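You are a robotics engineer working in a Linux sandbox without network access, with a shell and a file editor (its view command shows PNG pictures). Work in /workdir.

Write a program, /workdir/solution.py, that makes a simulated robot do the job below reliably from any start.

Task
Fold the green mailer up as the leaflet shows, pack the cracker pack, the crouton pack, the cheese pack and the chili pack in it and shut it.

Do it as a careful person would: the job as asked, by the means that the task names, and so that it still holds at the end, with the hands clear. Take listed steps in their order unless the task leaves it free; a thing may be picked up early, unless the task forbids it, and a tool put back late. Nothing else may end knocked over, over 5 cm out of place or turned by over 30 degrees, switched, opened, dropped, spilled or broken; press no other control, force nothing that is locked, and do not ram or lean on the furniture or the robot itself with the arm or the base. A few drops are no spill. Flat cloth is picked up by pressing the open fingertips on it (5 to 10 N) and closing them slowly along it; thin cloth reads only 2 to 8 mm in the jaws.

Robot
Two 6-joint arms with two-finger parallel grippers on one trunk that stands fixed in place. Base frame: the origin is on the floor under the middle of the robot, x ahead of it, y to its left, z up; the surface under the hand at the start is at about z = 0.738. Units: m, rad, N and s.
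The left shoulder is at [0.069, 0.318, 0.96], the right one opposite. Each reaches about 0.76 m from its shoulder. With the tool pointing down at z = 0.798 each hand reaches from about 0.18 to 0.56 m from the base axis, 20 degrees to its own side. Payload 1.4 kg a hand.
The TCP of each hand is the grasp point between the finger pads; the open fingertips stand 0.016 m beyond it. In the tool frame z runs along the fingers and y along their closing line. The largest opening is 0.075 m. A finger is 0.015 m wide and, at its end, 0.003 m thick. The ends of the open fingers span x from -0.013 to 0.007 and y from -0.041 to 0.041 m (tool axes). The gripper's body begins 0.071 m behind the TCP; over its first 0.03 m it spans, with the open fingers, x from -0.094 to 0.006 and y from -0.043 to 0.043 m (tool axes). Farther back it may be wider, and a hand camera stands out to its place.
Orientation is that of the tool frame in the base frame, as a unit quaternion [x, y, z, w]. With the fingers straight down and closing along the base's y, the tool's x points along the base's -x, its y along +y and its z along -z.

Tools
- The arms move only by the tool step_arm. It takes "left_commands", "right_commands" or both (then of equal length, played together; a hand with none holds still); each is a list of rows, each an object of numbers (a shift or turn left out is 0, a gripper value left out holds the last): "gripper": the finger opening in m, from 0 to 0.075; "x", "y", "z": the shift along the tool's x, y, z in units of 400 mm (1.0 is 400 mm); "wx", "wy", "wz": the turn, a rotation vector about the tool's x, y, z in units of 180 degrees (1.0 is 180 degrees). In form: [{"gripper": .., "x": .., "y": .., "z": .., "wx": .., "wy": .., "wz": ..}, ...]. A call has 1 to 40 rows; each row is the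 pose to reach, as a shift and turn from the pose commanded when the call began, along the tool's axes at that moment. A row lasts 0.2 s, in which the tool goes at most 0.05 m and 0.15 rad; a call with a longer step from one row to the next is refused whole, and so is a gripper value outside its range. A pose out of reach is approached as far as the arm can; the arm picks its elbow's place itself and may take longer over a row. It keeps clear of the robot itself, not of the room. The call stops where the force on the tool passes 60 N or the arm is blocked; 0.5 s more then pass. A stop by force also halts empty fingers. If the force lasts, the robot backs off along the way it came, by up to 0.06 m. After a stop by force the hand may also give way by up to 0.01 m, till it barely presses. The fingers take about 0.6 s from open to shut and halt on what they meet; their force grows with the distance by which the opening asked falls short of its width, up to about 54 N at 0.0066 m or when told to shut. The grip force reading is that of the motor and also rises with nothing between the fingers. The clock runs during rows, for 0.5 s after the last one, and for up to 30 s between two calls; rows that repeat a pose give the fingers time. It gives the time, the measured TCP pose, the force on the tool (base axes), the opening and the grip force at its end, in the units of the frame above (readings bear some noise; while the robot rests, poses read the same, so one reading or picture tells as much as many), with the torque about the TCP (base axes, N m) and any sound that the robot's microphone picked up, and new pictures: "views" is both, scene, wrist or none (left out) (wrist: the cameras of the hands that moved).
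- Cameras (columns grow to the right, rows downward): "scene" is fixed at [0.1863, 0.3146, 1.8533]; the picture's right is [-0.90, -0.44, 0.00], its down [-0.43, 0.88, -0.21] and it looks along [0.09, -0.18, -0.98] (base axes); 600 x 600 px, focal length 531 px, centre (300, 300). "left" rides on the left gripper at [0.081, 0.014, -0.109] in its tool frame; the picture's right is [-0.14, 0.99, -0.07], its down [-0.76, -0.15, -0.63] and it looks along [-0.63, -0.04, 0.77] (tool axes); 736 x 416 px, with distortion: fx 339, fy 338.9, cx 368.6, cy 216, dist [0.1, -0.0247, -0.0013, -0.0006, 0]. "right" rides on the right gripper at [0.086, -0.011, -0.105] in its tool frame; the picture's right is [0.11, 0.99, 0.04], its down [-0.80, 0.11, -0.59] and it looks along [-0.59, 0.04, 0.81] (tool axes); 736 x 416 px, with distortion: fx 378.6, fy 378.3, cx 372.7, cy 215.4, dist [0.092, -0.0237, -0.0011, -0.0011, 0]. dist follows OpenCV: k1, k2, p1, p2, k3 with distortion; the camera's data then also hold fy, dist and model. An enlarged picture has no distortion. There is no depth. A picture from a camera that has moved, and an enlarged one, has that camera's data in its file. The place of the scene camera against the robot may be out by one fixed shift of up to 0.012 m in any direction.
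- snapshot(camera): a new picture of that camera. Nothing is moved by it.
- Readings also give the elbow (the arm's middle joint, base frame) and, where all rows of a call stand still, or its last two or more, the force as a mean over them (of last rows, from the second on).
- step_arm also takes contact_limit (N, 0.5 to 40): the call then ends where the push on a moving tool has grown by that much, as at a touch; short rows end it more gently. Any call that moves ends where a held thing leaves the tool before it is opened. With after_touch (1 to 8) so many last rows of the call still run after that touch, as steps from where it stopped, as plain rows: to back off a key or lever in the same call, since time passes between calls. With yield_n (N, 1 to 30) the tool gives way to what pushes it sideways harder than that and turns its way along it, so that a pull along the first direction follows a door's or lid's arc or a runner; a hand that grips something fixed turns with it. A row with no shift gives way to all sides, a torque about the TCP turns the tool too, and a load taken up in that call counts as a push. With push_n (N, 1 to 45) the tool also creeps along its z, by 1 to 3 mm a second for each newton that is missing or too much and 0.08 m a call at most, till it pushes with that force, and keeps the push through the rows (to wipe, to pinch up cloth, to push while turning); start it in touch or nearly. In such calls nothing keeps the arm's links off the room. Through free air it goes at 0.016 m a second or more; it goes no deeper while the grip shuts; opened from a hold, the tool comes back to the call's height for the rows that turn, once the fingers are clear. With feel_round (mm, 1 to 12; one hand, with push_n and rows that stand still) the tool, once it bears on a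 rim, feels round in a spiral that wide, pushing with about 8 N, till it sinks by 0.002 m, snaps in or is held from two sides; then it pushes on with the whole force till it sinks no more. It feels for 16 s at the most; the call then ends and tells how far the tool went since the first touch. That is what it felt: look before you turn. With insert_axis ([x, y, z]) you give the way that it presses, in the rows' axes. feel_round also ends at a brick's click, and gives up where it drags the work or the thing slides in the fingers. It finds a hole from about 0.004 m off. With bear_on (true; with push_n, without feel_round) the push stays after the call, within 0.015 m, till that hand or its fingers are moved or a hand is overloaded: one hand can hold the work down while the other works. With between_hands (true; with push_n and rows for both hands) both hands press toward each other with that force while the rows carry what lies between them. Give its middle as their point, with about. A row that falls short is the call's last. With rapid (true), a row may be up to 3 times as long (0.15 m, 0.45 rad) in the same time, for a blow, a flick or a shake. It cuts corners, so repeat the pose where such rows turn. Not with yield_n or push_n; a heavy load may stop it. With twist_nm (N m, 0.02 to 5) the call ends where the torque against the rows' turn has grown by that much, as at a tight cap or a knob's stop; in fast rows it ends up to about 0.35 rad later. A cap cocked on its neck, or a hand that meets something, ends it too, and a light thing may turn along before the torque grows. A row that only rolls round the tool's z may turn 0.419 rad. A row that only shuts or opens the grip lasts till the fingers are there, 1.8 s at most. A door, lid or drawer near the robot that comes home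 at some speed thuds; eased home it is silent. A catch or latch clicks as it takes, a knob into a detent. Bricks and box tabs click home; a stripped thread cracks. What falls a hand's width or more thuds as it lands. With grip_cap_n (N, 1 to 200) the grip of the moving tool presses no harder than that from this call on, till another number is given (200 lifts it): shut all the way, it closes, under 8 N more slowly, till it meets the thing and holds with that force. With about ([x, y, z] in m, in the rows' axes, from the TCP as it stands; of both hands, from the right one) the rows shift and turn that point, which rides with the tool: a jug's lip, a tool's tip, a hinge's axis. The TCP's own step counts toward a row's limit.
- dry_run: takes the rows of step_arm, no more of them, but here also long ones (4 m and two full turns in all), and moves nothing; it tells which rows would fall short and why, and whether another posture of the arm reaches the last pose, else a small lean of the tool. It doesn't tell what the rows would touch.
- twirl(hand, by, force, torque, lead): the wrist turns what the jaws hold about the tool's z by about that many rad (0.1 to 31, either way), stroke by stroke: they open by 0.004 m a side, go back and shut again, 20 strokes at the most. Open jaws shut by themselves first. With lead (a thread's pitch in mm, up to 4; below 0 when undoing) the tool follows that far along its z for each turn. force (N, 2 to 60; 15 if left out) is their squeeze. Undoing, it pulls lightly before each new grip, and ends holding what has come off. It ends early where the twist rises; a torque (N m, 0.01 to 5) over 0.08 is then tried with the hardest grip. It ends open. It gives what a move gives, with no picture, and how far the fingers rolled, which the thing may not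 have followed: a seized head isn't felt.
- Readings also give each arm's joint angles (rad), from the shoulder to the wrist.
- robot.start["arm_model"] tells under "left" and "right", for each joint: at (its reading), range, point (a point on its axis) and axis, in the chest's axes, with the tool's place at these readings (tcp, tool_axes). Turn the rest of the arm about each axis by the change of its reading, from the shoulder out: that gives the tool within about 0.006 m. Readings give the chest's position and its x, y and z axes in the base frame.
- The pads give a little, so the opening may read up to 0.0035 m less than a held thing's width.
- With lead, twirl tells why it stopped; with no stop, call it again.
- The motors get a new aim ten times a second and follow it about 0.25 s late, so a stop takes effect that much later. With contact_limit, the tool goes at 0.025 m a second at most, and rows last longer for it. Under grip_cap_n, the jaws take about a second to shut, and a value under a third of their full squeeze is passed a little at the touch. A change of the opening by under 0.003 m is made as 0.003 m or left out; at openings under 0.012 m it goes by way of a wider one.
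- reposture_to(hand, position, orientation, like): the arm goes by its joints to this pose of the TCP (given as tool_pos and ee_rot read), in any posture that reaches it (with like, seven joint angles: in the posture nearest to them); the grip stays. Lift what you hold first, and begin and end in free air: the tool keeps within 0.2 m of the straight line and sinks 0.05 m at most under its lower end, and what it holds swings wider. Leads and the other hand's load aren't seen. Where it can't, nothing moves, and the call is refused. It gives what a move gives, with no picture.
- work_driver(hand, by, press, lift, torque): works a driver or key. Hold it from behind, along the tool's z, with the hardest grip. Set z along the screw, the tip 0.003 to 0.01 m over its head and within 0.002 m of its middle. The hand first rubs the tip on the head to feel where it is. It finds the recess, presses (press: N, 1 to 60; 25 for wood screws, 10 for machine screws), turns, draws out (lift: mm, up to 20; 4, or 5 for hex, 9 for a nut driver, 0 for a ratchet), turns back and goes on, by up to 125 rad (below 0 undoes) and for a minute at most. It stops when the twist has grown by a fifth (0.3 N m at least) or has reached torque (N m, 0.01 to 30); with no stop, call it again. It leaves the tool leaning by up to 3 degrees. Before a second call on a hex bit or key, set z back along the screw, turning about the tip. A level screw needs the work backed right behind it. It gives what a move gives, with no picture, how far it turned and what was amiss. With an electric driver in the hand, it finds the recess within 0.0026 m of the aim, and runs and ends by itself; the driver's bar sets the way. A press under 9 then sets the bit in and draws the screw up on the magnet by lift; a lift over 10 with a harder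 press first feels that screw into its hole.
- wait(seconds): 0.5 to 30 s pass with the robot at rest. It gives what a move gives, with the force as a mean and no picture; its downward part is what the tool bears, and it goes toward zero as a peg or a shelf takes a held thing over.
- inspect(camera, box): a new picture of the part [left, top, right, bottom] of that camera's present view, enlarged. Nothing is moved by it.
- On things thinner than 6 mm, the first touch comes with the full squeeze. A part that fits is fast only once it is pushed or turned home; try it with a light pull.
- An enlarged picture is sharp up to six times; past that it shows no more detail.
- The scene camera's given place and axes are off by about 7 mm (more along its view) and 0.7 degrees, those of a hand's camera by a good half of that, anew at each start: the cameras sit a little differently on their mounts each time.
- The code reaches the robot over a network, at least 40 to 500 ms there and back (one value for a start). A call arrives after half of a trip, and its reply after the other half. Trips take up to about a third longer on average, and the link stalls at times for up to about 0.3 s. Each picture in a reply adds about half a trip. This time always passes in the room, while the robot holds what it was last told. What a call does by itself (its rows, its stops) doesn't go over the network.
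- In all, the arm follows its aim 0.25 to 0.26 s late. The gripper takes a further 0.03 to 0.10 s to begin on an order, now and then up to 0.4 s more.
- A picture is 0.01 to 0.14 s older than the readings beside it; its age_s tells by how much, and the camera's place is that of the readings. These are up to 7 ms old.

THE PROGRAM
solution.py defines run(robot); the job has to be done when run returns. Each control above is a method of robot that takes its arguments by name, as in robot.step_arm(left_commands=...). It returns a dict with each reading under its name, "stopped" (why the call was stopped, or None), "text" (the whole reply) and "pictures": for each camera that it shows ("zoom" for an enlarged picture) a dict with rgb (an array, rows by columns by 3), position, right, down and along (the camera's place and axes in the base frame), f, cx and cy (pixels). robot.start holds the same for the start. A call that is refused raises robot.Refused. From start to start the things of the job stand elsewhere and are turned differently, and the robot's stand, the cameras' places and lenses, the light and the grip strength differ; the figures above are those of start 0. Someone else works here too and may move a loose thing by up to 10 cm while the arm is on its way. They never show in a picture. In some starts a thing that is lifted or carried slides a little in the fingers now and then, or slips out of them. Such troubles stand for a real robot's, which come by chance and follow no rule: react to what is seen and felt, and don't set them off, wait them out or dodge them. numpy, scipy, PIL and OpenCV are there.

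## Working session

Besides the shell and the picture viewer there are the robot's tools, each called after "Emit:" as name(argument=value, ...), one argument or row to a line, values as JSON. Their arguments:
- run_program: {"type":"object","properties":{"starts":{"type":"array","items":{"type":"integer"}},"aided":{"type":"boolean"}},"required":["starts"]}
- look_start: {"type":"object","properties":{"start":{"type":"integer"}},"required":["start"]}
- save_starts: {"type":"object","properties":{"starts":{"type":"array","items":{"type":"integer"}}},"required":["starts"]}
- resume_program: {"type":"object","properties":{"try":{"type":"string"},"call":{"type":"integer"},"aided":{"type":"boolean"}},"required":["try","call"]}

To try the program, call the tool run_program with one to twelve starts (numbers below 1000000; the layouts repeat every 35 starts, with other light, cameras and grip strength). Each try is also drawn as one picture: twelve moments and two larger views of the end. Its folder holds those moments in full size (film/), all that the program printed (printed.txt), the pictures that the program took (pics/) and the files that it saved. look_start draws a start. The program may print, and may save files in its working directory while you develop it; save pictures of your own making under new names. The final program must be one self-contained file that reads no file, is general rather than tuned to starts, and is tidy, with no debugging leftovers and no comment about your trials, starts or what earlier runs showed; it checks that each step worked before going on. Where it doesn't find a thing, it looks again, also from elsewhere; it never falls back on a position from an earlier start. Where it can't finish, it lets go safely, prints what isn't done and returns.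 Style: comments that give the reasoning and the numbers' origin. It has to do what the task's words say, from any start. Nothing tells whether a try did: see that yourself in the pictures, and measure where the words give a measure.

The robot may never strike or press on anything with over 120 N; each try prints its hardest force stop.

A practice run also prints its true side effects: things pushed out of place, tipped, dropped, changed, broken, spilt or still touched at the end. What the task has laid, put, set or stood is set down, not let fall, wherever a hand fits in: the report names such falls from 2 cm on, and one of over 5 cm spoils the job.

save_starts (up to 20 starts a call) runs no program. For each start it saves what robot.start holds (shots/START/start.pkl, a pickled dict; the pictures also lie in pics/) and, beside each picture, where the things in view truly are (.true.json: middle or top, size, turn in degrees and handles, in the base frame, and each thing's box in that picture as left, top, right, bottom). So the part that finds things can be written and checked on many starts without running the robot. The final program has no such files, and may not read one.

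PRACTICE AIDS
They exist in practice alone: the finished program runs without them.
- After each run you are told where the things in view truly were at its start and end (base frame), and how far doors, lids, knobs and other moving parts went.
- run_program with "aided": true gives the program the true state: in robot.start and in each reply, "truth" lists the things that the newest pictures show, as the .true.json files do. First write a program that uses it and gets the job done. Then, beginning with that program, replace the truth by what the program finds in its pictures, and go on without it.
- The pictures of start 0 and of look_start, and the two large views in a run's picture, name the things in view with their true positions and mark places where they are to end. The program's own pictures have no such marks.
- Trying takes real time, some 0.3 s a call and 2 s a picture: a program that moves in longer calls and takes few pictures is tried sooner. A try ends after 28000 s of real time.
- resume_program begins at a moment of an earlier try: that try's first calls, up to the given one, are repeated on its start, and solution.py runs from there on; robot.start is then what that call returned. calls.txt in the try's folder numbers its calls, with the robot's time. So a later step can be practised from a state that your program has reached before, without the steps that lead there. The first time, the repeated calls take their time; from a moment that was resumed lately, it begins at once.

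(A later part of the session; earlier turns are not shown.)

```bash
cd /workdir && cat src/d_fold.py | head -330
```

```text
# ---------------------------------------------------------------- folding

# Postures of the hand that holds: its lean, how far that is toward the lid, and its roll.
LOW, LEANING, HIGH, STEEP, OUTWARD = (50, 0, 0), (40, 0, 0), (29, 0, 0), (20, 0, 90), (37, 0, 90)
BOARD_GRIP = 50


class Crease:
    """The circle about a crease, in the mailer's frame: out along the flat panel, then up."""

    def __init__(self, centre, out, length, up=UP):
        self.centre, self.out, self.up = np.array(centre, float), np.array(out, float), up
        self.length = length

    def along(self, angle):
        return cos(angle) * self.out + sin(angle) * self.up

    def at(self, angle, radius, behind=0.0):
        return self.centre + radius * self.along(angle) - behind * self.along(angle + 90)

    def angle_of(self, point):
        way = point - self.centre
        return (heading((way @ self.out, way @ self.up)) + 90) % 360 - 90

    def push(self, angle, radius, rest=0.0):
        """The force that folds it this far from where it rests. A new crease is a spring for 13
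        degrees, a folded one for more; past that it yields at 1.2 N mm per mm of its length."""
        share = np.clip((angle - rest) / (13 + 0.8 * rest), 0, 1)
        return 1.2 * self.length / radius * share * self.along(angle + 90)


def front_crease(x):
    return Crease((x, -64, 1.5), (0, -1, 0), 200)


class Folder(Bench):
    """Folds the tray. Card springs back by nearly half, so what has to stand by itself is
    folded well past its place; and the light blank is held down for every fold."""

    def look(self, sides=(LEFT, RIGHT), target=None, also=(), earlier=(), **ranges):
        """Measures where the mailer stands and the named creases, each within its range."""
        self.withdraw(target, sides)
        return self.measure([*earlier, *map(self.rig.view, sides)], also, **ranges)

    def measure(self, views, also=(), **ranges):
        ranges = {name.replace("_", " "): span for name, span in ranges.items()}
        angles = [dict(zip(ranges, values)) for values in product(
            *(np.arange(low, high + 1, 3.0 * len(ranges)) for low, high in ranges.values()))]

        def fit(mailer):
            mailer = mailer.scanned(views, angles, 4).fitted(views, STANCE + tuple(ranges) + also, (8, 4))
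            return mailer.scanned(views, angles, 2).fitted(views, STANCE + tuple(ranges) + also, (4, 2))

        fits = [fit(self.mailer)]
        # A true fit leaves a doubt of 0.1 at most. With more, the mailer may have been moved.
        if fits[0].doubt(views) > 0.13:
            stances = [{name: self.mailer[name] + d for name, d in zip(STANCE, by)}
                       for by in product(range(-120, 121, 30), range(-120, 121, 30), range(-40, 41, 20))]
            fits.append(fit(self.mailer.scanned(views, stances, 12).fitted(views, STANCE, (12, 8))))
        self.mailer = min(fits, key=lambda mailer: mailer.mismatch(views))
        return views

    def square(self, x):
        """The stance square before the robot at this distance, or as near as the table allows."""
        ahead, aside, _ = self.table.ahead
        return dict(x=max(x, 68 + (self.table.edge + 100 * abs(aside)) / ahead), y=0, yaw=-90)

    def hold_down(self, side, point, posture, press=20, tilt=0):
        """Presses the board down at this point, the hand leaning out of the other's way."""
        lean, toward, roll = side * np.array(posture)
        axes = rx(tilt) @ rz(toward) @ ry(lean) @ downward(roll - toward - 90)
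        for _ in range(4):
            aim = self.mailer.aim((*point, BOARD), axes, pace=10)
            self.come_down(side, *[replace(aim, force=-f * UP) for f in (0, 3, press)], height=110)
            self.look([-side])
            if np.linalg.norm(self.mailer.at(*point, BOARD) - aim.tip) < 20:
                return
            self.let_go(side)
            self.look()
        raise Trouble("the mailer won't stay under the hand that holds it")

    def pinch(self, side):
        """Shuts the fingers where they are; tells whether there is board between them."""
        arm = self.arms[side]
        self.rig.go(side, *[replace(arm.aim, grip=0)] * 2, grip_cap_n=BOARD_GRIP)
        return 0.8 < arm.width < 8

    def let_go(self, side):
        arm = self.arms[side]
        if 0.8 < arm.width < 20:
            eased = Aim(*arm.place())
            self.rig.go(side, eased, replace(eased, grip=25))
        if arm.aim.tip[2] < self.mailer["z"] + 150:
            self.lift_off(side, 110 * UP)
        self.withdraw(sides=[side])

    def braced(self, side, *aims, **options):
        """Leads a hand through its aims while the other, which holds the mailer, pushes back:
        the mailer slides under less than a third of the force that presses it down."""
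        hold = self.arms[-side].aim
        backing = [replace(hold, force=hold.force * UP - aim.force * (0.7, 0.7, 0)) for aim in aims]
        return self.rig.move({side: aims, -side: backing}, **options)

    def grip(self, side, aim_at, lead=0, **ranges):
        """Grips a raised panel at aim_at(), coming the last lead mm along the fingers. After a
        miss, it measures the mailer anew."""
        for _ in range(3):
            ready = replace(aim_at(), grip=36 + lead / 4, pace=10)
            before = ready.shifted(-lead * ready.axes[:, 2])
            self.come_down(side, before, ready, height=65 - lead / 2)
            if self.pinch(side):
                return
            self.rig.go(side, ready, before)
            self.let_go(side)
            self.look([side], **ranges)
        raise Trouble("the mailer won't be gripped")

    def prise(self, side, crease, radius, rest, axes):
        """Lifts a panel that lies (nearly) flat, so that it keeps a gap to get under.

        No finger fits under it. The jaws open, and the outer finger's pad, which grips twice as
        well as its back, pushes on the edge toward the crease and takes it up by friction."""
        def aim(angle, push=6.0, down=0.0, back=0):
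            force = bool(push) * crease.push(angle, radius, rest) - push * crease.along(angle)
            return self.mailer.aim(crease.at(angle, radius + back) - pad - depth * UP, axes,
                                   force - down * UP, grip=74, pace=6)

        axes = turn(np.radians(5) * np.cross(UP, crease.out)) @ axes   # the other finger clears
        pad = 37 * axes[:, 1] * np.sign(axes[:, 1] @ crease.out)
        depth = crease.at(rest, radius)[2]
        self.come_down(side, *[aim(rest, 0, 2.5, 7)] * 3, height=45)
        self.braced(side, *[aim(rest, down=down) for down in (2.5, 1, 1)],
                    *map(aim, np.arange(rest + 4, 50, 4)), aim(50), aim(50, 0))
        self.lift_off(side, self.mailer.axes @ (35 * crease.out + 30 * UP))

    def tip_up(self, side, crease, angle):
        """Starts a crease that is too stiff to be prised. The other hand holds the panel down,
        and this one, which grips the mailer, tips all the rest up about the crease."""
        def aim(tilt, share=0):
            spin = turn(np.radians(tilt) * self.mailer.axes @ np.cross(crease.out, UP))
            return replace(level, tip=pivot + spin @ (level.tip - pivot), axes=spin @ level.axes,
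                           force=self.mailer.axes @ crease.push(tilt, lever) * share)

        level, pivot = self.arms[side].aim, self.mailer.at(*crease.centre)
        lever = (self.mailer.local(level.tip) - crease.centre) @ crease.out
        while angle > 35 and self.arms[side].margin(aim(angle, 1)) < 0:
            angle -= 2
        rest = 0.6 * (angle - 12)
        self.rig.go(side, *[aim(tilt, 1) for tilt in np.linspace(0, angle, 8)], *[aim(angle, 1)] * 4,
                    aim((angle + rest) / 2, 0.5), aim(rest + 3))
        self.lift_off(-side, self.mailer.axes @ (70 * -side, 0, 70))
        self.rig.go(side, *map(aim, np.linspace(rest, 0, 4)))
        for hand in (-side, side):
            self.let_go(hand)

    def fold_over(self, side, crease, radius, axes, opening, rest, goal):
        """Pushes a panel that stands off the table over to the goal: with the side of the shut
        fingers or, if they have an opening, with the outer one's pad."""
        def aim(a, point, force, pace):
            grip = opening * np.interp(a, (45, 95), (1, 0.4))
            tipped = rx(np.interp(a, (25, 55), (-tilt, 0)))
            return self.mailer.aim(point - (grip / 2 or -3) * tipped @ crease.out, tipped @ axes, force,
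                                   grip=grip, pace=pace)

        def under(a, back=0):
            """The fingertip hangs past the edge, and pushes against it while it could slip."""
            against = np.interp(a, (35, 65), (2 + crease.length / radius, 0)) * (rest < 45)
            force = crease.push(a, radius, rest) - against * crease.along(a)
            return aim(a, crease.at(a, radius) + (1 + back) * crease.out + depth * axes[:, 2],
                       force * (not back), 10)

        def over(a, gain=1.0):
            return aim(a, crease.at(a, lever, 1.5), gain * crease.push(a, lever, rest), 8)

        # Where the edge lies under 60 mm from the robot's chest, the hand tilts away from that.
        tilt = np.clip((CHEST + 60 - self.mailer.at(*crease.at(rest, radius))[0]) / 1.5, 0, 9)
        lever = radius - 16
        depth = min(crease.at(rest, radius)[2] - opening * sin(tilt), 16)
        before = under(rest, 9 + 0.2 * rest - tilt / 2)
        if not self.come_down(side, before, before, *map(under, np.arange(rest, 85, 10)),
                              *[over(a, 0.8) for a in np.linspace(95, goal, 6)], height=45):
            return
        # The arm is a soft spring, so the force is trimmed till the fingertip is where it belongs.
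        gain = 0.8
        for _ in range(3):
            reached = crease.angle_of(self.mailer.local(self.arms[side].place()[0]))
            lag = np.radians(crease.angle_of(self.mailer.local(over(goal).tip)) - reached) * lever
            gain = np.clip(gain + 0.3 * lag / np.linalg.norm(crease.push(goal, lever)), 0, 3)
            self.rig.go(side, *[over(goal, gain)] * 5)
        self.rig.go(side, *[over(a, gain * share) for a, share in ((goal - 20, 0.6), (100, 0.2))],
                    under(70, 12), under(70, 20).shifted(35 * UP, pace=30))

    def stand_up(self, name, side, hold, fold, wanted, goals, also=(), target=None):
        """Holds the blank by hold() and folds a panel by fold(rest, goal), till it stands at the
        wanted angle by itself. If the farthest goal leaves it short, later steps draw it upright."""
        goal, held = goals[0], None
        for _ in range(10):
            if not held:
                hold()
                held = copy(self.mailer)
            rest = self.mailer[name]
            if rest > 58:
                goal = min(goal + 1.6 * (wanted + 3 - rest), goals[1])
            self.look([side], target, also, fold(rest, goal) or (), **{name: (0, 110)})
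            if self.mailer[name] >= (wanted if goal < goals[1] else 58):
                self.let_go(-side)
                return
            if self.mailer.off(held) > 25:      # it has slid under the hand
                self.let_go(-side)
                self.look(also=also)
                held = None
        raise Trouble(f"the {name} won't stay folded")

    def back_ear(self, side):
        def fold(rest, goal):
            # From 11 degrees on, its edge stands high enough for a fingertip to pass under.
            if rest > 11:
                self.fold_over(side, crease, 59.5, ry(15 * side) @ axes, 0, rest, goal)
            else:
                self.prise(side, crease, 59.5, max(rest, 0), axes)
            # Only a camera inside the crease's line sees the upright ear against the table.
            inside = self.mailer.at(80 * side, 190 - self.mailer["x"], 0)[1]
            self.rig.go(side, *[self.outlook(side, target, inside)] * 2)
            return [self.rig.view(side)]

        crease = Crease((100 * side, 86, 1.5), (side, 0, 0), 59)
        # On a far table the hands reach only if they lean toward the robot.
        tilt = np.interp(self.mailer["x"], (380, 500), (0, 31))
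        axes, target = rx(tilt) @ downward(-90), self.mailer.at(*crease.at(100, 60))
        # The second time, the holding hand has to keep clear of the ear that stands already.
        point, posture = ((0, 86), LEANING) if side == LEFT else ((-55, 86), STEEP)
        hold = partial(self.hold_down, -side, point, posture, tilt=tilt)
        self.stand_up(SIDE_NAME[side] + " back ear", side, hold, fold, 80, (155, 168), target=target)
        self.draw_blank()

    def ear_aim(self, side, angle, lean, press=0, corner=False, **more):
        """The grip on a back ear with the back wall at this angle, leaning toward the robot.

        Its middle is 56 mm from the crease and 52 degrees ahead of the wall. At the upright
        wall, only a grip on the ear's upper corner leaves the front ear room to come down."""
        radius, ahead = (66, 35) if corner else (56, 52)
        crease = Crease((100 * side, 64, 1.5), (0, 1, 0), 200)
        axes = rx(lean) @ downward(-90)
        tip = crease.at(angle + ahead, radius) + axes @ (4, 0, 12)
        return self.mailer.aim(tip, axes, -press * UP, pace=7, **more)

    def ear_lean(self, angle):
        """The least lean at which both hands reach, and keep their sloping side off the lid."""
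        for lean in np.arange(np.clip(angle - 52, -15, 29), 30, 3):
            if all(arm.margin(self.ear_aim(side, angle, lean, corner=angle > 25).shifted(up * UP)) > 0.1
                   for side, arm in self.arms.items() for up in (0, 110)):
                break
        return lean

    def wall_handle(self):
        angle = self.mailer["front wall"]
        return self.mailer.aim(front_crease(-35).at(angle, 41), rx(90 - angle) @ ry(-32) @ downward(180),
                               pace=8)

    def draw_to(self, stance, tolerance, handle, also=()):
        """Draws the mailer to a stance by the grip handle(), if it is more than that far off."""
        for _ in range(3):
            if self.mailer.off(self.mailer.but(stance)) < tolerance:
                return
            self.come_down(LEFT, replace(handle(), grip=36), height=55)
            if self.pinch(LEFT):
                lifted = replace(handle(), force=2 * UP)
                self.mailer = self.mailer.but(stance)
                self.rig.go(LEFT, lifted, replace(handle(), force=2 * UP), handle())
            self.let_go(LEFT)
            self.look(also=also)

    def draw_blank(self):
        """A standing ear is a handle for the way that pushes have left, or that the blank has slid."""
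        stance = {name: self.goal[name] for name in STANCE}
        if self.mailer.off(self.goal) > 30:
            route = [self.mailer, self.mailer.but(stance)]
            if self.clear_way(route, route):
                self.look()
            self.draw_to(stance, 30, partial(self.ear_aim, LEFT, 0, self.ear_lean(0)))

    def square_up(self, tolerance, x=WORK_X, also=("lid",)):
        self.draw_to(self.square(x), tolerance, self.wall_handle, also)

    def grip_wall(self, side, out, lean, press):
        """Holds the front wall upright: pushed outward even lightly, it would lose some fold."""
        def aim(angle=None, down=0):
            angle = angle or self.mailer["front wall"]
            axes = rx(90 - angle) @ ry(lean * side) @ downward(90 * side - 90)
            return self.mailer.aim(front_crease(out * side).at(angle, 37), axes, -down * UP, pace=10)

        self.grip(side, aim, 25, front_wall=(30, 110))
        self.rig.go(side, aim(88), aim(88, press))

    def start_crease(self, name, side, crease, hold, take, angle):
        """Tips the mailer up by the hand on this side till the panel stays raised. It keeps 0.6
        of what it is folded past 12 degrees; half of it will do, less 3 for the soft arm."""
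        for more in (0, 4, 7):
            self.hold_down(-side, *hold)
            take()
            self.tip_up(side, crease, angle + more)
            self.look(**{name: (0, 50)})
            if self.mailer[name] > (angle - 12) / 2 - 4:
                return
        raise Trouble(f"the {name} won't come off the table")

    def front_wall(self):
        def hold():
            self.draw_blank()
            self.hold_down(RIGHT, (8, 5), HIGH, 24)

        self.start_crease("front wall", LEFT, Crease((0, -64, 1.5), (0, 1, 0), 200), ((25, -80), OUTWARD),
                          partial(self.grip, LEFT, lambda: self.ear_aim(LEFT, 0, self.ear_lean(0))), 54)
        # With the jaws open, the hand stays 40 mm farther from the robot's chest.
        fold = partial(self.fold_over, LEFT, front_crease(-40), 62.4, ry(-25) @ downward(180), 74)
        # Past 137 degrees its ears would meet the flat side walls.
        self.stand_up("front wall", LEFT, hold, fold, 75, (135, 137))

    def front_ear(self, side):
        """Sweeps the ear round against the standing wall, which the other hand grips."""
        def hold():
            self.grip_wall(-side, 25, 32, 10)
            self.mailer["front wall"] = 88
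            self.look([side], also=("front wall",))

        def sweep(rest, goal):
            def aim(angle, share=1.0):
                return self.mailer.aim(crease.at(angle, 42, 5), axes,
                                       share * crease.push(angle, 42, rest), pace=9)
```

```bash
cd /workdir && sed -n 330,500p src/d_fold.py
```

```text
            stands, wall = self.mailer["front wall"], front_crease(100 * side)
            crease = Crease(wall.at(stands, 20), (side, 0, 0), 59, wall.along(stands + 90))
            # Leaning outward by 43 degrees sets the fingers' sloping edge upright.
            axes = rx(90 - stands) @ ry(43 * side) @ downward(90 * side - 90)
            self.come_down(side, *map(aim, np.linspace(rest - 24, goal, 15)), height=75)
            self.rig.go(side, *[aim(goal)] * 10)
            self.rig.go(side, *[aim(a, (a - 80) / 100) for a in np.linspace(goal, 60, 6)],
                        aim(50).shifted(75 * UP, force=0 * UP, pace=30))

        self.stand_up(SIDE_NAME[side] + " front ear", side, hold, sweep, 80, (152, 180), ("front wall",))
        self.look(also=("front wall",))

    def lift_side(self, side):
        self.square_up(35, min(self.mailer["x"], WORK_X), ("front wall",))   # never toward the leaflet
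        self.start_crease(SIDE_NAME[side] + " outer wall", -side,
                          Crease((103.2 * side, 0, 1.5), (-side, 0, 0), 130), ((130 * side, 20), LOW, 18),
                          partial(self.grip_wall, -side, 50, 40, 0), 45)

    def back_wall(self):
        """Both hands turn the back wall up by its ears, and the right one stays to hold it: with
        its ears in, this wall can't be folded past upright. False if an ear escaped them."""
        angle = start = min(self.mailer["back wall"], 80)
        while angle < 83:
            # A stroke turns the hands to a lean of 38 degrees, midway between front ears and lid.
            lean, aim = self.ear_lean(angle), partial(self.ear_aim, corner=angle > 25)
            for side, arm in self.arms.items():
                ready = aim(side, angle, lean, grip=30)
                if angle == start:
                    self.come_down(side, ready, height=45)
                else:
                    loose = replace(arm.aim, force=0 * UP)
                    self.rig.go(side, loose, replace(loose, grip=30), ready, ready)
                if not self.pinch(side):
                    return False
                self.rig.go(side, aim(side, angle, lean, 4))
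            turns = np.linspace(0, min(38 - lean, 88 - angle), 6)
            if angle > 30:      # once the lid is off the table, they draw the mailer straight
                self.mailer.update(self.square(WORK_X))
            self.rig.move({side: [aim(side, angle + a, lean + a, 4) for a in turns] for side in self.arms})
            angle, lean = angle + turns[-1], lean + turns[-1]
        # In a light grip the ears can turn, so they come down on the floor and don't tip it.
        for press, cap in ((7, 12), (5, BOARD_GRIP)):
            self.rig.move({side: [aim(side, 91, lean + 93 - angle, press)] * 4 for side in self.arms},
                          grip_cap_n=cap)
        pinned = self.pin_ears()
        self.let_go(LEFT)
        self.look([LEFT], back_wall=(40, 95), front_wall=(70, 95))
        return pinned

    def ease_back(self, side, crease, gauge, start):
        """Turns a hand about the crease till the angle gauge(tip, axes) is 4 degrees less than at
        the joint readings start. Friction swallows small moves, so it goes by the readings."""
        arm, pivot = self.arms[side], self.mailer.at(*crease.centre)
        for _ in range(12):
            lack = wrap(gauge(*arm.place(start)) - 4 - gauge(*arm.place()))
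            if abs(lack) < 0.8:
                break
            spin = turn(np.radians(np.clip(lack, -2, 2)) * self.mailer.axes @ np.cross(crease.out, UP))
            self.rig.go(side, *[replace(arm.aim, tip=pivot + spin @ (arm.aim.tip - pivot),
                                        axes=arm.aim.axes if arm.aim.grip else spin @ arm.aim.axes)] * 2)

    def pin_ears(self):
        """The right hand holds both walls: its rail bears the front ear down, and its fingertips
        grip the back one. A side wall closes only between walls at 85 to 90 degrees, so each is
        turned till its ears stand on the floor, at 92, and eased back from there."""
        def aim(angle, press):
            # The rail's edge lies on the ear 22 mm from the wall: 64 mm from the wall's crease
            # and 20 degrees ahead of it.
            axes = rx(54) @ downward(-90)
            return self.mailer.aim(front.at(angle + 20, 64) - axes @ RAIL, axes,
                                   -press * front.along(min(angle, 90) + 10), grip=30, pace=5, at=RAIL)

        def by_rail(tip, axes):
            return front.angle_of(self.mailer.local(tip + axes @ RAIL))

        def by_grip(_, axes):
            return back.angle_of(back.centre + axes[:, 2] @ self.mailer.axes)

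        front, back = front_crease(99), Crease((-100, 64, 1.5), (0, 1, 0), 200)
        arm, stands, upright = self.arms[RIGHT], self.mailer["front wall"], self.arms[LEFT].read
        loose = replace(arm.aim, force=0 * UP)
        self.rig.go(RIGHT, loose, replace(loose, grip=30), aim(stands, 0).shifted(8 * UP),
                    aim(stands, 7), aim(stands, 7), aim(97, 7), aim(97, 7))
        self.ease_back(RIGHT, front, by_rail, arm.read)
        self.ease_back(LEFT, back, by_grip, upright)
        return self.pinch(RIGHT)

    def roll_side(self, side):
        """Raises the outer wall, rolls the inner one over the ears and squeezes its tabs home.

        The shut hand comes under the flap tilted, and opens as it lifts, so that its upper finger
        folds the inner wall over. Then it turns upright about the lower finger, which backs the
        outer wall, and slides down."""
        def aim(out, up, tilt, grip, inward, down, **more):
            axes = ry(tilt * side) @ rx(47) @ downward(-90)      # leaning clear of the lid
            tip = np.array([side * (103.2 + out), 25, up]) + side * grip / 2 * axes[:, 1]
            return self.mailer.aim(tip, axes, (-side * inward, 0, -down), grip=grip, pace=7, **more)

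        def bear(opening, press):
            return aim(opening / 2 - 3.4 if opening < 10 else 2, 12, 0, opening, 0, press, at=RAIL)

        path = [aim(*row) for row in (
            (160, 12, 50, 0, 0, 0), (112, 12, 50, 0, 0.5, 0), (90, 55, 50, 0, 1, -0.8),
            (65, 62, 50, 36, 1.5, -0.5), (45, 50, 50, 60, 2, 0), (2, 48, 50, 60, 2.5, 1.5),
            (2, 48, 35, 50, 2.5, 2.5), (2, 46, 20, 45, 2, 3.5), (2, 35, 10, 42, 1.5, 3.5),
            (2, 20, 0, 42, 1.5, 2))]
        arm, clicks = self.arms[side], self.rig.clicks
        self.come_down(side, path[0], height=80)
        self.braced(side, *path, *[bear(42, 22)] * 3, bear(36, 15))
        for press in (25, 30, 35):
            # The tabs scrape the floor and have to lift the inner wall by 2 mm, which the pads'
            # friction hinders. Each squeeze gains some; the double wall reads 9 mm at last.
            for _ in range(10):
                self.braced(side, *[bear(min(arm.width + 8, 30), 8)] * 3, *[bear(0, 8)] * 3,
                            *[bear(0, 3)] * 3, grip_cap_n=200)
                if arm.width < 10.5:
                    break
            self.braced(side, *[bear(0, press)] * 4, *[bear(20, press)] * 3, grip_cap_n=4)
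            if self.rig.clicks > clicks:
                self.rig.go(side, bear(0, 10), bear(0, 10), grip_cap_n=BOARD_GRIP)
                self.mailer.update({f"{SIDE_NAME[side]} {part}": 90 for part in (
                    "outer wall", "wall top", "inner wall", "front ear", "back ear")})
                return True
        self.braced(side, *path[::-1])
        self.lift_off(side, 90 * UP)
        return False

    def loose_walls(self, *sides):
        return tuple(f"{SIDE_NAME[side]} {part}" for side in sides
                     for part in ("outer wall", "wall top", "inner wall"))

    def left_wall(self):
        """Sets the back wall up and locks it with the left wall, on which the left hand stays."""
        for least in (82, 82, 81, 79):      # the cameras tell the walls' angles within 3 degrees
            self.look(also=self.loose_walls(LEFT, RIGHT) + ("front wall",), back_wall=(0, 75))
            if (self.back_wall() and min(self.mailer["front wall"], self.mailer["back wall"]) > least
                    and self.roll_side(LEFT)):
                self.mailer.update({"front wall": 88, "back wall": 88})
                self.let_go(RIGHT)
                return
            for side in self.arms:
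                self.let_go(side)
        raise Trouble("the left wall's tabs won't click home")

    def right_wall(self):
        for _ in range(3):
            self.look([RIGHT], also=self.loose_walls(RIGHT)[1:] + ("lid",), right_outer_wall=(0, 60))
            if self.roll_side(RIGHT):
                for side in self.arms:
                    self.let_go(side)
                self.look(also=("lid",))
                return
        raise Trouble("the right wall's tabs won't click home")

    def fold_tray(self):
        self.back_ear(LEFT)
        self.back_ear(RIGHT)
        self.front_wall()
        self.front_ear(LEFT)
        self.front_ear(RIGHT)
        self.lift_side(LEFT)
        self.lift_side(RIGHT)
        self.left_wall()
        self.right_wall()
```

```bash
cd /workdir && cat src/c_setup.py
```

```text
# ---------------------------------------------------------------- getting ready

CAMERA = np.array([83.0, 0.0, -123.0])           # of a hand: tool axes, from the tip
SIGHT = 30.0       # the angle from the fingers' line at which it sees best between them
NOMINAL_TABLE = 738.0
WORK_X = 395       # of the middle of the floor: there the arms have most room for every fold
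CHEST = 160        # how far the robot's chest reaches ahead
LEAST_X = 338      # any nearer, a hand hardly fits between the chest and the flat front wall
PACK_GRIP = 1.5    # ample for a thin carton of a few grams, which 10 N would crush
# The ways to hold a pack, the best first: how far the hand leans to its camera's side, and
# whether it grips the ends. Leaning farther, the camera or the fingers' slope meets the table.
ANY_HOLD = tuple(product((20, 10, 30, 0, 38, -15, 45, -28), (False, True)))


def plan_pushes(blank, goal, table, barred):
    """A few pushes on its edges that bring the flat blank to the goal: (point, way, poses).

    A fingertip slides on the board as easily as the board on the table, so it can't be dragged.
    Pushed slowly, its middle (60 mm toward the lid) goes along the force, and it turns by the
    force's lever over the square of its radius of gyration (150 mm). Places are complex here."""
    def pose_of(thing):
        return complex(*thing.at(0, 60, 0)[:2]), np.exp(1j * np.radians(thing["yaw"]))

    def miss(place, spin):
        cramped = np.maximum(min(LEAST_X, goal["x"]) - (place - 60j * spin).real, 0)
        return np.hypot(abs(place - end), 170 * np.angle(spin / end_spin)) + 4 * cramped

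    edges = [(233.8, 180), (233.8 + 50j, 180), (205 + 59.5j, -90), (205 - 59.5j, 90),
             (159.5 + 95j, 180), (159.5 - 95j, 180), (30 - 126.4j, 90), (85 - 126.4j, 90),
             (146 + 205j, 180), (87.7 + 278j, 180), (45 + 309.6j, -90)]
    edges += [(-np.conj(point), 180 - normal) for point, normal in edges]
    points, ways = np.array([(point - 60j, np.exp(1j * np.radians(normal + slant)))
                             for point, normal in edges for slant in (-14, 0, 14)
                             if all(abs(point - complex(*bar[:2])) > 1 for bar in barred)]).T[..., None]
    curl = (np.conj(points) * ways).imag / 150 ** 2 + 1e-9
    spins = np.exp(1j * curl * np.r_[0:40:8, 40:161:15] / abs(ways + 1j * curl * points))
    shifts = ways * (spins - 1) / (1j * curl)
    hull = cv2.convexHull(np.float32(CORNERS[:, :2]))[:, 0] @ (1, 1j) - 60j
    ahead = np.exp(-1j * np.radians(table.yaw))
    (end, end_spin), start = pose_of(goal), pose_of(blank)
    # It may come up to the leaflet, as closely as the map tells, or stay as near as it is.
    limit = max(table.leaflet + CELL, ((start[0] + start[1] * hull) * ahead).real.max() + 1)
    beam, best = [(*start, [])], (miss(*start), [])
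    for depth in range(1, 7):
        place, spin = np.array([state[:2] for state in beam]).T[..., None, None]
        place, spin = place + spin * shifts, spin * spins
        finger = place + spin * (points - 12 * ways)
        depth_of = (finger * ahead).real
        allowed = ((finger.real > CHEST + 70) & (depth_of < table.leaflet - 60)
                   & ((place * ahead).real > table.edge + 70)
                   & (((place[..., None] + spin[..., None] * hull) * ahead).real.max(-1) < limit))
        # All through a push, one arm reaches the finger's place, either on the table or off it.
        allowed = np.any([np.logical_and.accumulate(
            allowed & ground & (abs(abs(finger - shoulder) - 392) < 182), -1)
            for shoulder in (60 + 300j, 60 - 300j)
            for ground in (depth_of > table.edge + 15, depth_of < table.edge - 35)], 0)
        misses = np.where(allowed, miss(place, spin), np.inf)
        misses[..., 0] = np.inf
        order = np.argsort(misses, None)[:np.isfinite(misses).sum()]
        if not len(order):
            break
        kinds = (np.round(place / 20) + 1000 * np.round(np.angle(spin) / 0.1)).flat[order]
        kept = order[np.sort(np.unique(kinds, return_index=True)[1])[:150]]
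        beam = [(place[b, k, n], spin[b, k, n], beam[b][2] + [(k, place[b, k, :n + 1], spin[b, k, :n + 1])])
                for b, k, n in zip(*np.unravel_index(kept, misses.shape))]
        # One more push has to gain 7 mm, and a miss of 8 mm is as good as none.
        best = min(best, (max(miss(*beam[0][:2]), 8) + 7 * depth, beam[0][2]), key=lambda plan: plan[0])
    return [(np.array([points[k, 0].real, points[k, 0].imag + 60, 0]),
             np.array([ways[k, 0].real, ways[k, 0].imag, 0]),
             [blank.but(dict(x=p.real, y=p.imag, yaw=np.angle(s, deg=True)))
              for p, s in zip(places - 60j * turns, turns)]) for k, places, turns in best[1]]


class Bench:
    """The robot at its table: looking, calibrating, and moving the blank and the packs about."""

    def __init__(self, robot):
        self.rig = Rig(robot)
        self.arms = self.rig.arms
        self.mailer = Mailer(x=400, z=NOMINAL_TABLE, yaw=-90)    # only where to look at first
        self.table, self.batches, self.packs = None, [], []
        self.goal = None               # the flat blank as it is to lie for folding
        self.load = None               # the hand that holds a pack, and the aim it took it up at

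    def outlook(self, side, target=None, y=None):
        """The hand's place out of the way, from which its camera looks at the target."""
        target = self.mailer.at(0, 0, 30) if target is None else target
        camera = np.array([190.0, -265.0 * side if y is None else y, self.mailer["z"] + 310])
        ray = target - camera
        lean = np.clip(np.degrees(np.arctan2(np.hypot(*ray[:2]), -ray[2])) - SIGHT, 8, 60)
        axes = rz(np.clip(heading(ray), -80, 80)) @ ry(-lean) @ downward(180)
        return Aim(camera - axes @ CAMERA, axes, grip=75, swing=True, pace=40)

    def withdraw(self, target=None, sides=(LEFT, RIGHT)):
        self.rig.move({side: [self.outlook(side, target)] * 2 for side in sides})
        for side in sides:
            self.rig.anchor(side)

    def lookout(self, side, bearing):
        """A high place from which the hand's camera sweeps the table at a bearing outward."""
        axes = rz(-side * bearing) @ downward(180)
        tip = self.arms[side].shoulder - 215 * axes[:, 0] + 20 * UP
        return Aim(tip, axes, grip=75, swing=True, pace=40)

    def locate_blank(self):
        """Finds the flat blank anew, with whichever camera shows it."""
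        for side, bearing in ((0, 0), (LEFT, -35), (RIGHT, -35), (LEFT, 15), (RIGHT, 15)):
            if side:
                self.rig.move({side: [self.lookout(side, bearing)], -side: [self.lookout(-side, 15)]})
            view = self.rig.view(side) if side else self.rig.overview()
            blank = find_blank(view, self.mailer["z"])
            if blank:
                self.mailer = blank.fitted([view], STANCE)
                return
        raise Trouble("the flat mailer is nowhere to be seen")

    def sighting_places(self, side, count):
        """Places from which the hand's camera sees the blank, in postures far apart."""
        arm, dice, aims = self.arms[side], np.random.default_rng(len(self.batches)), []
        bearing = heading(self.mailer.at(0, 0, 0) - arm.shoulder)
        for lean, tilt, roll, x, y, reach in dice.uniform((-10, -45, -95, -50, 0, 250),
                                                          (40, 45, 95, 50, 90, 420), (600, 6)):
            axes = rz(bearing) @ ry(-lean) @ rx(tilt) @ downward(180 + roll)
            ray = axes @ (-sin(SIGHT), 0, cos(SIGHT))
            camera = self.mailer.at(x, y, 0) - reach * ray
            aim = Aim(camera - axes @ CAMERA, axes, grip=75, swing=True, pace=40)
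            wrist = aim.tip - axes @ WRIST_TO_TIP
            # Well over the table, and clear of the leaflet, the robot's chest and the other arm.
            if (ray[2] < -0.62 and aim.tip[2] > self.mailer["z"] + 90 and arm.margin(aim) > 0.1
                    and all(200 < p[0] < 580 and side * p[1] < 190 for p in (aim.tip, camera, wrist))):
                aims.append(aim)
        postures = np.array([arm.command(aim) for aim in aims]) * (2, 2, 1.5, 1.5, 1.5, 0.7)
        chosen = [0]
        while len(chosen) < count:
            chosen.append(np.linalg.norm(postures[:, None] - postures[chosen], axis=-1).min(1).argmax())
        return [aims[i] for i in sorted(chosen, key=lambda i: postures[i, 5])]

    def calibrate(self, count):
        """Learns both arms' errors from pictures of the flat blank, which it also locates."""
        for _ in range(3):
            views = []
            for side in (LEFT, RIGHT):
                self.rig.go(-side, self.lookout(-side, 45))
                for aim in self.sighting_places(side, count) + [self.outlook(side)]:
                    self.rig.go(side, aim, aim)
                    views.append(self.rig.view(side))
            self.rig.go(RIGHT, self.lookout(RIGHT, 15))
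            # The fits are made twice: the second starts so near that it can't go astray.
            for _ in range(2):
                sightings = [(view, sight_blank(view, self.mailer)) for view in views]
                batch = [(view, *seen) for view, seen in sightings if seen]
                if batch:
                    self.mailer = calibrate(list(self.arms.values()), self.batches + [batch])
            batch = [(view, place, axes) for view, place, axes in batch
                     if np.linalg.norm(self.mailer.local(view.position + view.axes @ place)) < 4]
            # They disagree if someone has moved the blank meanwhile.
            if len(batch) >= 0.8 * len(views):
                self.batches.append(batch)
                return views
            self.locate_blank()
        raise Trouble("the hands' cameras don't agree on where the mailer lies")

    def survey(self):
        """Calibrates the arms and maps the table."""
        self.rig.move({side: [self.lookout(side, 15)] for side in self.arms})
        for side in self.arms:
            self.rig.anchor(side)
        self.locate_blank()
        self.table = Table(self.calibrate(7) + self.sweep(), self.mailer)
        self.packs = self.table.packs
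        self.take_stock()

    def sweep(self):
        """Views of the whole table."""
        views = []
        for bearings in ((55, -45), (15, -10), (-25, 25)):
            self.rig.move({side: [self.lookout(side, bearing)] * 2
                           for side, bearing in zip((LEFT, RIGHT), bearings)})
            views += [self.rig.view(side) for side in self.arms]
        self.withdraw(np.array([550, 0, self.mailer["z"]]))
        return views + [self.rig.view(side) for side in self.arms] + [self.rig.overview()]

    # ------------------------------------------------------------ laying the blank out

    def workplace(self):
        """Where the blank is best folded: between the arms, its lid away from them."""
        table, options = self.table, []
        for x in range(300, 530, 5):
            for y in range(-60, 61, 10):
                for yaw in range(-125, -54, 5):
                    blank = self.mailer.but(dict(x=x, y=y, yaw=yaw))
                    ahead = blank.at(0, 0, 0) @ table.ahead + CORNERS @ (table.ahead @ blank.axes)
                    # The blank keeps off the leaflet and the chest, and its walls lie on the
                    # table where they are held down.
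                    gap = table.leaflet - ahead.max()
                    lacks = [-gap, (12 - gap) / 10, (LEAST_X - x) / 2]
                    lacks += [table.edge - blank.at(side * a, b, 0) @ table.ahead
                              for side in (LEFT, RIGHT) for a, b in ((0, -122), (100, -80), (235, 0))]
                    options.append((20 * np.maximum(lacks, 0).sum() + abs(x - WORK_X) + 1.5 * abs(y)
                                    + 6 * abs(yaw + 90), len(options), blank))
        return min(options)[2]

    def nudge_blank(self, point, way, poses):
        """Pushes the blank's edge at this point with a fingertip, so that it takes the poses."""
        def path(side, bearing, lean):
            aims = []
            for pose, back in [(poses[0], 16)] + [(pose, 3) for pose in poses]:
                tip = pose.at(*(point - back * way))
                tip -= 12 * UP * (tip @ self.table.ahead < self.table.edge - 15)   # an overhang droops
                out = heading(tip - self.arms[side].shoulder)
                axes = rz(out) @ ry(-lean) @ rz(-out) @ pose.axes @ downward(heading(way) + bearing)
                aims.append(Aim(tip, axes, pose.axes @ way * 1.2 * bool(aims) - 2 * UP, pace=9))
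            arm, body = self.arms[side], np.vstack(hand_shape(0, 0)[2:])
            nearest = min((aim.tip + body @ aim.axes.T)[:, 0].min() for aim in aims)
            room = min(arm.margin(*aims), (nearest - CHEST - 10) / 150, 0.15)
            digging = max(abs(arm.digging(aim, poses[0].axes @ way)) for aim in (aims[0], aims[-1]))
            return min(room, 5 * room) - 0.3 * digging ** 2 - abs(lean) / 600, side, aims

        # Any side of the fingers may lead but their sloping one, which would ride up.
        _, side, aims = max((path(side, bearing, lean) for side in self.arms for lean in range(-20, 21, 10)
                             for bearing in (90, -90, 45, -45, 0)), key=lambda option: option[0])
        self.rig.go(-side, self.lookout(-side, 15))
        self.come_down(side, aims[0], aims[0])
        # Where the table comes sooner than expected, the fingers would bear on it too hard.
        early = max(self.arms[side].place()[0][2] - aims[0].tip[2] - 1.5, 0)
        aims = [aim.shifted(early * UP) for aim in aims]
        # Friction holds the tip back by 20 mm or so; it catches up as it is eased off the table.
        self.rig.go(side, *aims, aims[-1].shifted(9 * UP, pace=1.2))
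        self.lift_off(side, 70 * UP)

    def come_down(self, side, *aims, height=90):
        """Brings the hand over the first aim, where the fingers take their opening, and on."""
        self.rig.go(side, aims[0].shifted(height * UP, force=0 * UP, swing=True, pace=40))
        self.rig.go(side, *[aims[0].shifted(10 * UP, force=0 * UP, pace=25)] * 2)
        self.rig.settle(side)
        return self.rig.go(side, *aims)

    def lift_off(self, side, by):
        """Takes the force off where the hand stands, so that it flicks nothing, and leaves."""
        arm = self.arms[side]
        eased = Aim(*arm.place(), grip=arm.aim.grip, pace=10)
        self.rig.go(side, eased, eased.shifted(by * 0.2), eased.shifted(by, pace=30))

    def find_again(self):
        """Updates the flat blank's pose."""
        self.withdraw(self.mailer.at(0, 40, 0))
        views = [self.rig.view(side) for side in self.arms]
        guesses = [self.mailer] + [find_blank(view, self.mailer["z"]) for view in views]
        self.mailer = min((guess.fitted(views, STANCE) for guess in guesses if guess),
                          key=lambda blank: blank.mismatch(views))

    def lay_out(self):
        """Clears the workplace of packs and slides the blank there."""
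        self.goal, barred = self.workplace(), []
        for _ in range(20):
            before, pushes = self.mailer, plan_pushes(self.mailer, self.goal, self.table, barred)
            if self.clear_way([pose for push in pushes for pose in push[2]] + [self.goal],
                              pushes[0][2] if pushes else [self.mailer]):
                self.find_again()
            elif pushes and len(barred) < 4:
                point, _, poses = pushes[0]
                self.nudge_blank(*pushes[0])
                self.find_again()
                # A push that comes to nothing isn't tried again.
                gone, meant = (np.linalg.norm(pose.at(*point) - before.at(*point))
                               for pose in (self.mailer, poses[-1]))
                if gone < meant / 4:
                    barred.append(point)
            else:
                break
        self.calibrate(5)

    # ------------------------------------------------------------ handling the packs

    def in_tray(self, pack):
        x, y, _ = self.mailer.local(pack.at(0, 0, 0))
        return self.mailer["front wall"] > 0 and abs(x) < 110 and abs(y) < 70

    def grasps(self, pack, side, holds):
        """The aims for the best of these holds that the hand can take, its tips 5 mm off the ground.

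        The jaws open 75 mm, so they clear the ends of a pack of up to 67."""
        def possible(aim):
            tips = [aim.tip + end * (aim.grip / 2 + 2) * aim.axes[:, 1] for end in (-1, 1)]
            return (self.arms[side].margin(aim, aim.shifted(60 * UP)) > 0.1
                    and (aim.tip + aim.axes @ CAMERA)[0] > CHEST + 40
                    and not any(self.mailer.in_way_of(aim.shifted(up * UP)) for up in (0, 40, 80))
                    and not any(other.covers(tip, 3) for tip in tips
                                for other in self.packs if other is not pack))

        for lean, endwise in holds:
            opening = min(pack["length" if endwise else "width"] + 12, 75) if self.in_tray(pack) else 75
            aims = [pack.aim((0, 0, 5 + BOARD * self.in_tray(pack)),
                             rz(end + 90 * endwise) @ ry(lean) @ downward(0), grip=opening)
                    for end in (0, 180) if pack["length"] < 67 or not endwise or len(holds) == 1]
            if any(map(possible, aims)):
                return list(filter(possible, aims))
        return []

    def nearer_arm(self, pack):
        return LEFT if pack["y"] > 0 else RIGHT

    def reach_for(self, side, tip, **more):
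        """An aim at this point with the fingers as steep as the arm's reach lets them be."""
        arm = self.arms[side]
        for lean in range(10, 66, 5):
            aim = Aim(tip, rz(heading(tip - arm.shoulder)) @ ry(-lean) @ downward(180 + side * 80), **more)
            if arm.margin(aim) > 0.05:
                break
        return aim

    def sight_pack(self, pack, side):
        """Updates the pack from the hand's present view; False if that doesn't show it."""
        others = [other for other in self.packs if other is not pack]
        found = packs_in(self.rig.view(side), pack["z"], [other for other in others if other["stowed"]])
        found = [seen for seen in found if distance(seen, pack) < 160
                 and all(distance(seen, other) > 35 for other in others if not other["stowed"])]
        if found:
            seen = min(found, key=lambda seen: distance(seen, pack))
            # One that is partly hidden seems smaller, and may seem turned.
            if pack["whole"] and (pack["length"] > seen["length"] + 6 or pack["width"] > seen["width"] + 5):
                seen = dict(x=seen["x"], y=seen["y"], yaw=pack["yaw"] + wrap(
                    seen["yaw"] - pack["yaw"], 90 if seen["length"] < pack["width"] + 8 else 180))
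            pack.update(seen, whole=pack["whole"] or seen["whole"])
        return bool(found)

    def stray_packs(self, known):
        """Searches the whole table for packs other than the known ones."""
        return [seen for seen in Table(self.sweep(), self.mailer).packs
                if distance(seen, self.mailer) > 85 and all(distance(seen, pack) > 45 for pack in known)]

    def approach(self, pack, side, holds):
        """Looks at the pack from over it, or else from farther off. False if it isn't seen."""
        if self.arms[-side].aim.tip[2] < pack["z"] + 150:
            self.withdraw(sides=[-side])
        grasps = self.grasps(pack, side, holds) or self.grasps(pack, side, ANY_HOLD)
        # From a hand that leans far to its camera's side, the pack's top shows only its gloss.
        for aim in [aim for aim in grasps if aim.axes[2, 0] > -sin(25)] + [
                self.reach_for(side, pack.at(0, 0, PACK_HEIGHT), grip=75)]:
            over = aim.shifted(aim.axes @ (22, 0, -85))
            while self.mailer.in_way_of(over.shifted(-15 * UP)) or over.tip[2] < pack["z"] + 60:
                over = over.shifted(15 * UP)
            self.rig.go(side, replace(over, swing=True), over)
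            if self.sight_pack(pack, side):
                return True
        self.withdraw(pack.at(0, 0, 0), [side])
        return self.sight_pack(pack, side)

    def shove(self, pack, side):
        """Slides a pack that can't be gripped where it lies toward free table in easy reach."""
        arm, options = self.arms[side], []
        for bearing in range(0, 360, 30):
            # The leaning fingers are laid over its edge, which they hook.
            way = pack.axes @ rz(bearing)[:, 0]
            rim = min(np.array([pack["length"], pack["width"]]) / 2 / np.abs(way @ pack.axes + 1e-6)[:2])
            hook = pack.at(0, 0, PACK_HEIGHT - 6) - (rim + 14) * way
            aims = [self.reach_for(side, hook + 30 * UP, swing=True, pace=20),
                    self.reach_for(side, hook, force=-1.5 * UP, pace=6),
                    self.reach_for(side, hook + 90 * way, force=way - 1.5 * UP, pace=8)]
            spots = pack.at(0, 0, 0) + np.outer((25, 50, 75), way)
            lacks = [45 - self.table.clearance([self.mailer], spots), 50 - self.table.room(spots)]
            lacks += [2 * (95 - np.linalg.norm(spots - other.at(0, 0, 0), axis=1))
                      for other in self.packs if other is not pack]
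            cost = (np.linalg.norm((spots[-1] - arm.shoulder)[:2] - (360, 0))
                    + 2 * np.maximum(lacks, 0).sum() + 1000 * max(-arm.margin(*aims), 0)
                    + 500 * sum(map(self.mailer.in_way_of, aims)))
            options.append((cost, bearing, aims))
        self.rig.go(side, *min(options)[2])
        self.lift_off(side, 70 * UP)

    def clasp(self, side, span):
        """Closes the jaws on a pack of about this span; tells whether they found it.

        They move by 3 mm at the least, which may add 10 N whatever their cap. So they open and
        close in turn, a millimetre farther each time, till they feel the pack."""
        arm = self.arms[side]
        for size in range(min(round(span) + 4, 69), round(span) - 8, -1):
            for opening in (size + 6, size + 0.5):
                self.rig.go(side, *[replace(arm.aim, grip=opening)] * 3, grip_cap_n=PACK_GRIP + 0.5)
            if arm.squeeze > PACK_GRIP:
                return True
        return False

    def holds(self, side):
        return self.arms[side].squeeze > PACK_GRIP / 3

    def pick(self, pack, holds=ANY_HOLD):
        """Takes the pack up; returns the hand's side, and its aim in the pack's own frame."""
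        for _ in range(16):
            side, before = self.nearer_arm(pack), copy(pack)
            arm = self.arms[side]
            if not self.approach(pack, side, holds):
                strays = self.stray_packs([other for other in self.packs if other is not pack])
                if not strays:
                    raise Trouble("a pack is no longer to be seen")
                found = min(strays, key=lambda seen: distance(seen, pack))
                pack.update({name: found[name] for name in STANCE})
                continue
            if distance(pack, before) > 15 or abs(wrap(pack["yaw"] - before["yaw"], 180)) > 15:
                continue
            grasps = self.grasps(pack, side, holds)
            if not grasps:
                if self.grasps(pack, side, ANY_HOLD):
                    self.set_aside(pack, [self.mailer])
                elif self.in_tray(pack):
                    break
                else:
                    self.shove(pack, side)
                continue
            grasp = max(grasps, key=lambda aim: np.trace(aim.axes.T @ arm.aim.axes))
            hold = Aim(pack.local(grasp.tip), pack.axes.T @ grasp.axes)
            self.rig.go(side, grasp.shifted(60 * UP, swing=True), *[grasp.shifted(24 * UP, pace=20)] * 2)
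            self.rig.settle(side)
            self.rig.go(side, replace(grasp, pace=10), grasp)
            # A finger that has come down on the pack stands 12 mm too high. One that bears on the
            # ground is eased, or its friction would be taken for the pack.
            lag = arm.place()[0][2] - grasp.tip[2]
            if 2 < lag < 8:
                self.rig.go(side, grasp.shifted(lag * UP))
            if lag < 8 and self.clasp(side, np.abs(hold.axes[:2, 1]) @ (pack["length"], pack["width"])):
                self.load, arm.lost_at = (side, arm.aim), None
                if self.carry(pack, side, arm.aim.shifted(15 * UP, pace=15)):
                    return side, hold
            self.rig.go(side, *[replace(arm.aim, grip=grasp.grip)] * 2, grasp.shifted(45 * UP))
        raise Trouble("a pack won't be picked up")

    def carry(self, pack, side, *aims):
        """Leads the held pack along. False if it slips out; it is then to be sought there."""
        arm = self.arms[side]
        self.rig.go(side, *[replace(aim, grip=arm.aim.grip) for aim in aims])
        if not self.holds(side):
            pack["x"], pack["y"], _ = arm.place()[0] if arm.lost_at is None else arm.lost_at
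            self.load = None
        return self.holds(side)

    def set_down(self, side, aim, opening, height=8):
        """Lowers the held pack toward this aim till it bears on something, and lets go.

        A free hand lags by up to 3 mm; 5 mm of lag are about 1 N more on the pack."""
        arm = self.arms[side]
        for up in range(height, -9, -4):
            self.rig.go(side, aim.shifted(up * UP, grip=arm.aim.grip, pace=12))
            if arm.place()[0][2] > arm.aim.tip[2] + 5:
                break
        self.rig.go(side, arm.aim.shifted(3 * UP, grip=opening))
        self.load = None
        self.rig.go(side, arm.aim, arm.aim.shifted(32 * UP, pace=10))

    def set_aside(self, pack, route):
        """Moves the pack to free table in easy reach, well off these poses of the mailer."""
        side, hold = self.pick(pack)
        arm, grid = self.arms[side], self.table.grid
        reach = np.linalg.norm((grid - arm.shoulder)[..., :2], axis=-1)
        lacks = [(120 - self.table.clearance(route, grid)) / 2, 60 - self.table.room(grid),
                 reach - 500, 290 - reach, 320 - grid[..., 0]]
        lacks += [110 - np.linalg.norm(grid - other.at(0, 0, 0), axis=-1)
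                  for other in self.packs if other is not pack]
        remote = np.linalg.norm(grid[..., :2] - (420, -330 * side), axis=-1)
        spots = grid.reshape(-1, 3)[np.argsort(40 * np.maximum(lacks, 0).sum(0) + remote, None)]
        # It is carried over the other packs, and over the tray's walls if it lay near them.
        height = 85 if self.mailer["front wall"] and distance(pack, self.mailer) < 200 else 35
        for spot, roll in product(spots[:3000], (0, 40, -40, 80, -80)):
            pack.update(x=spot[0], y=spot[1],
                        yaw=heading(arm.shoulder - spot) + roll - heading(hold.axes[:, 0]))
            aim = pack.aim(hold.tip, hold.axes)
            if arm.margin(aim, aim.shifted(90 * UP)) > 0.15:
                break
        pack["moves"] += 1
        if self.carry(pack, side, self.load[1].shifted(height * UP),
                      aim.shifted(height * UP, swing=True, pace=25), aim.shifted(20 * UP)):
            self.set_down(side, aim, 75)
        self.rig.go(side, aim.shifted(90 * UP, grip=75))

    def take_stock(self):
        """Looks at each pack from near, which tells its size and that it is one."""
        for _ in range(3):
            for pack in [pack for pack in self.packs if not pack["sure"]]:
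                side = self.nearer_arm(pack)
                for _ in range(3):
                    pack["sure"] = self.approach(pack, side, ANY_HOLD)
                    if pack["whole"] or not pack["sure"]:
                        break
                self.withdraw(sides=[side])
            self.packs = [pack for pack in self.packs if pack["sure"]]
            if len(self.packs) == 4:
                return
            self.packs += self.stray_packs(self.packs)
        raise Trouble("there aren't four packs to be seen")

    def clear_way(self, route, next_poses):
        """Sets the packs that lie near the blank's next poses aside, off all its route.

        Tells whether there were any."""
        near = [pack for pack in self.packs
                if pack["moves"] < 3 and self.table.clearance(next_poses, pack.at(0, 0, 0)) < 75]
        for pack in sorted(near, key=lambda pack: pack["x"]):
            self.set_aside(pack, route)
        return bool(near)
```

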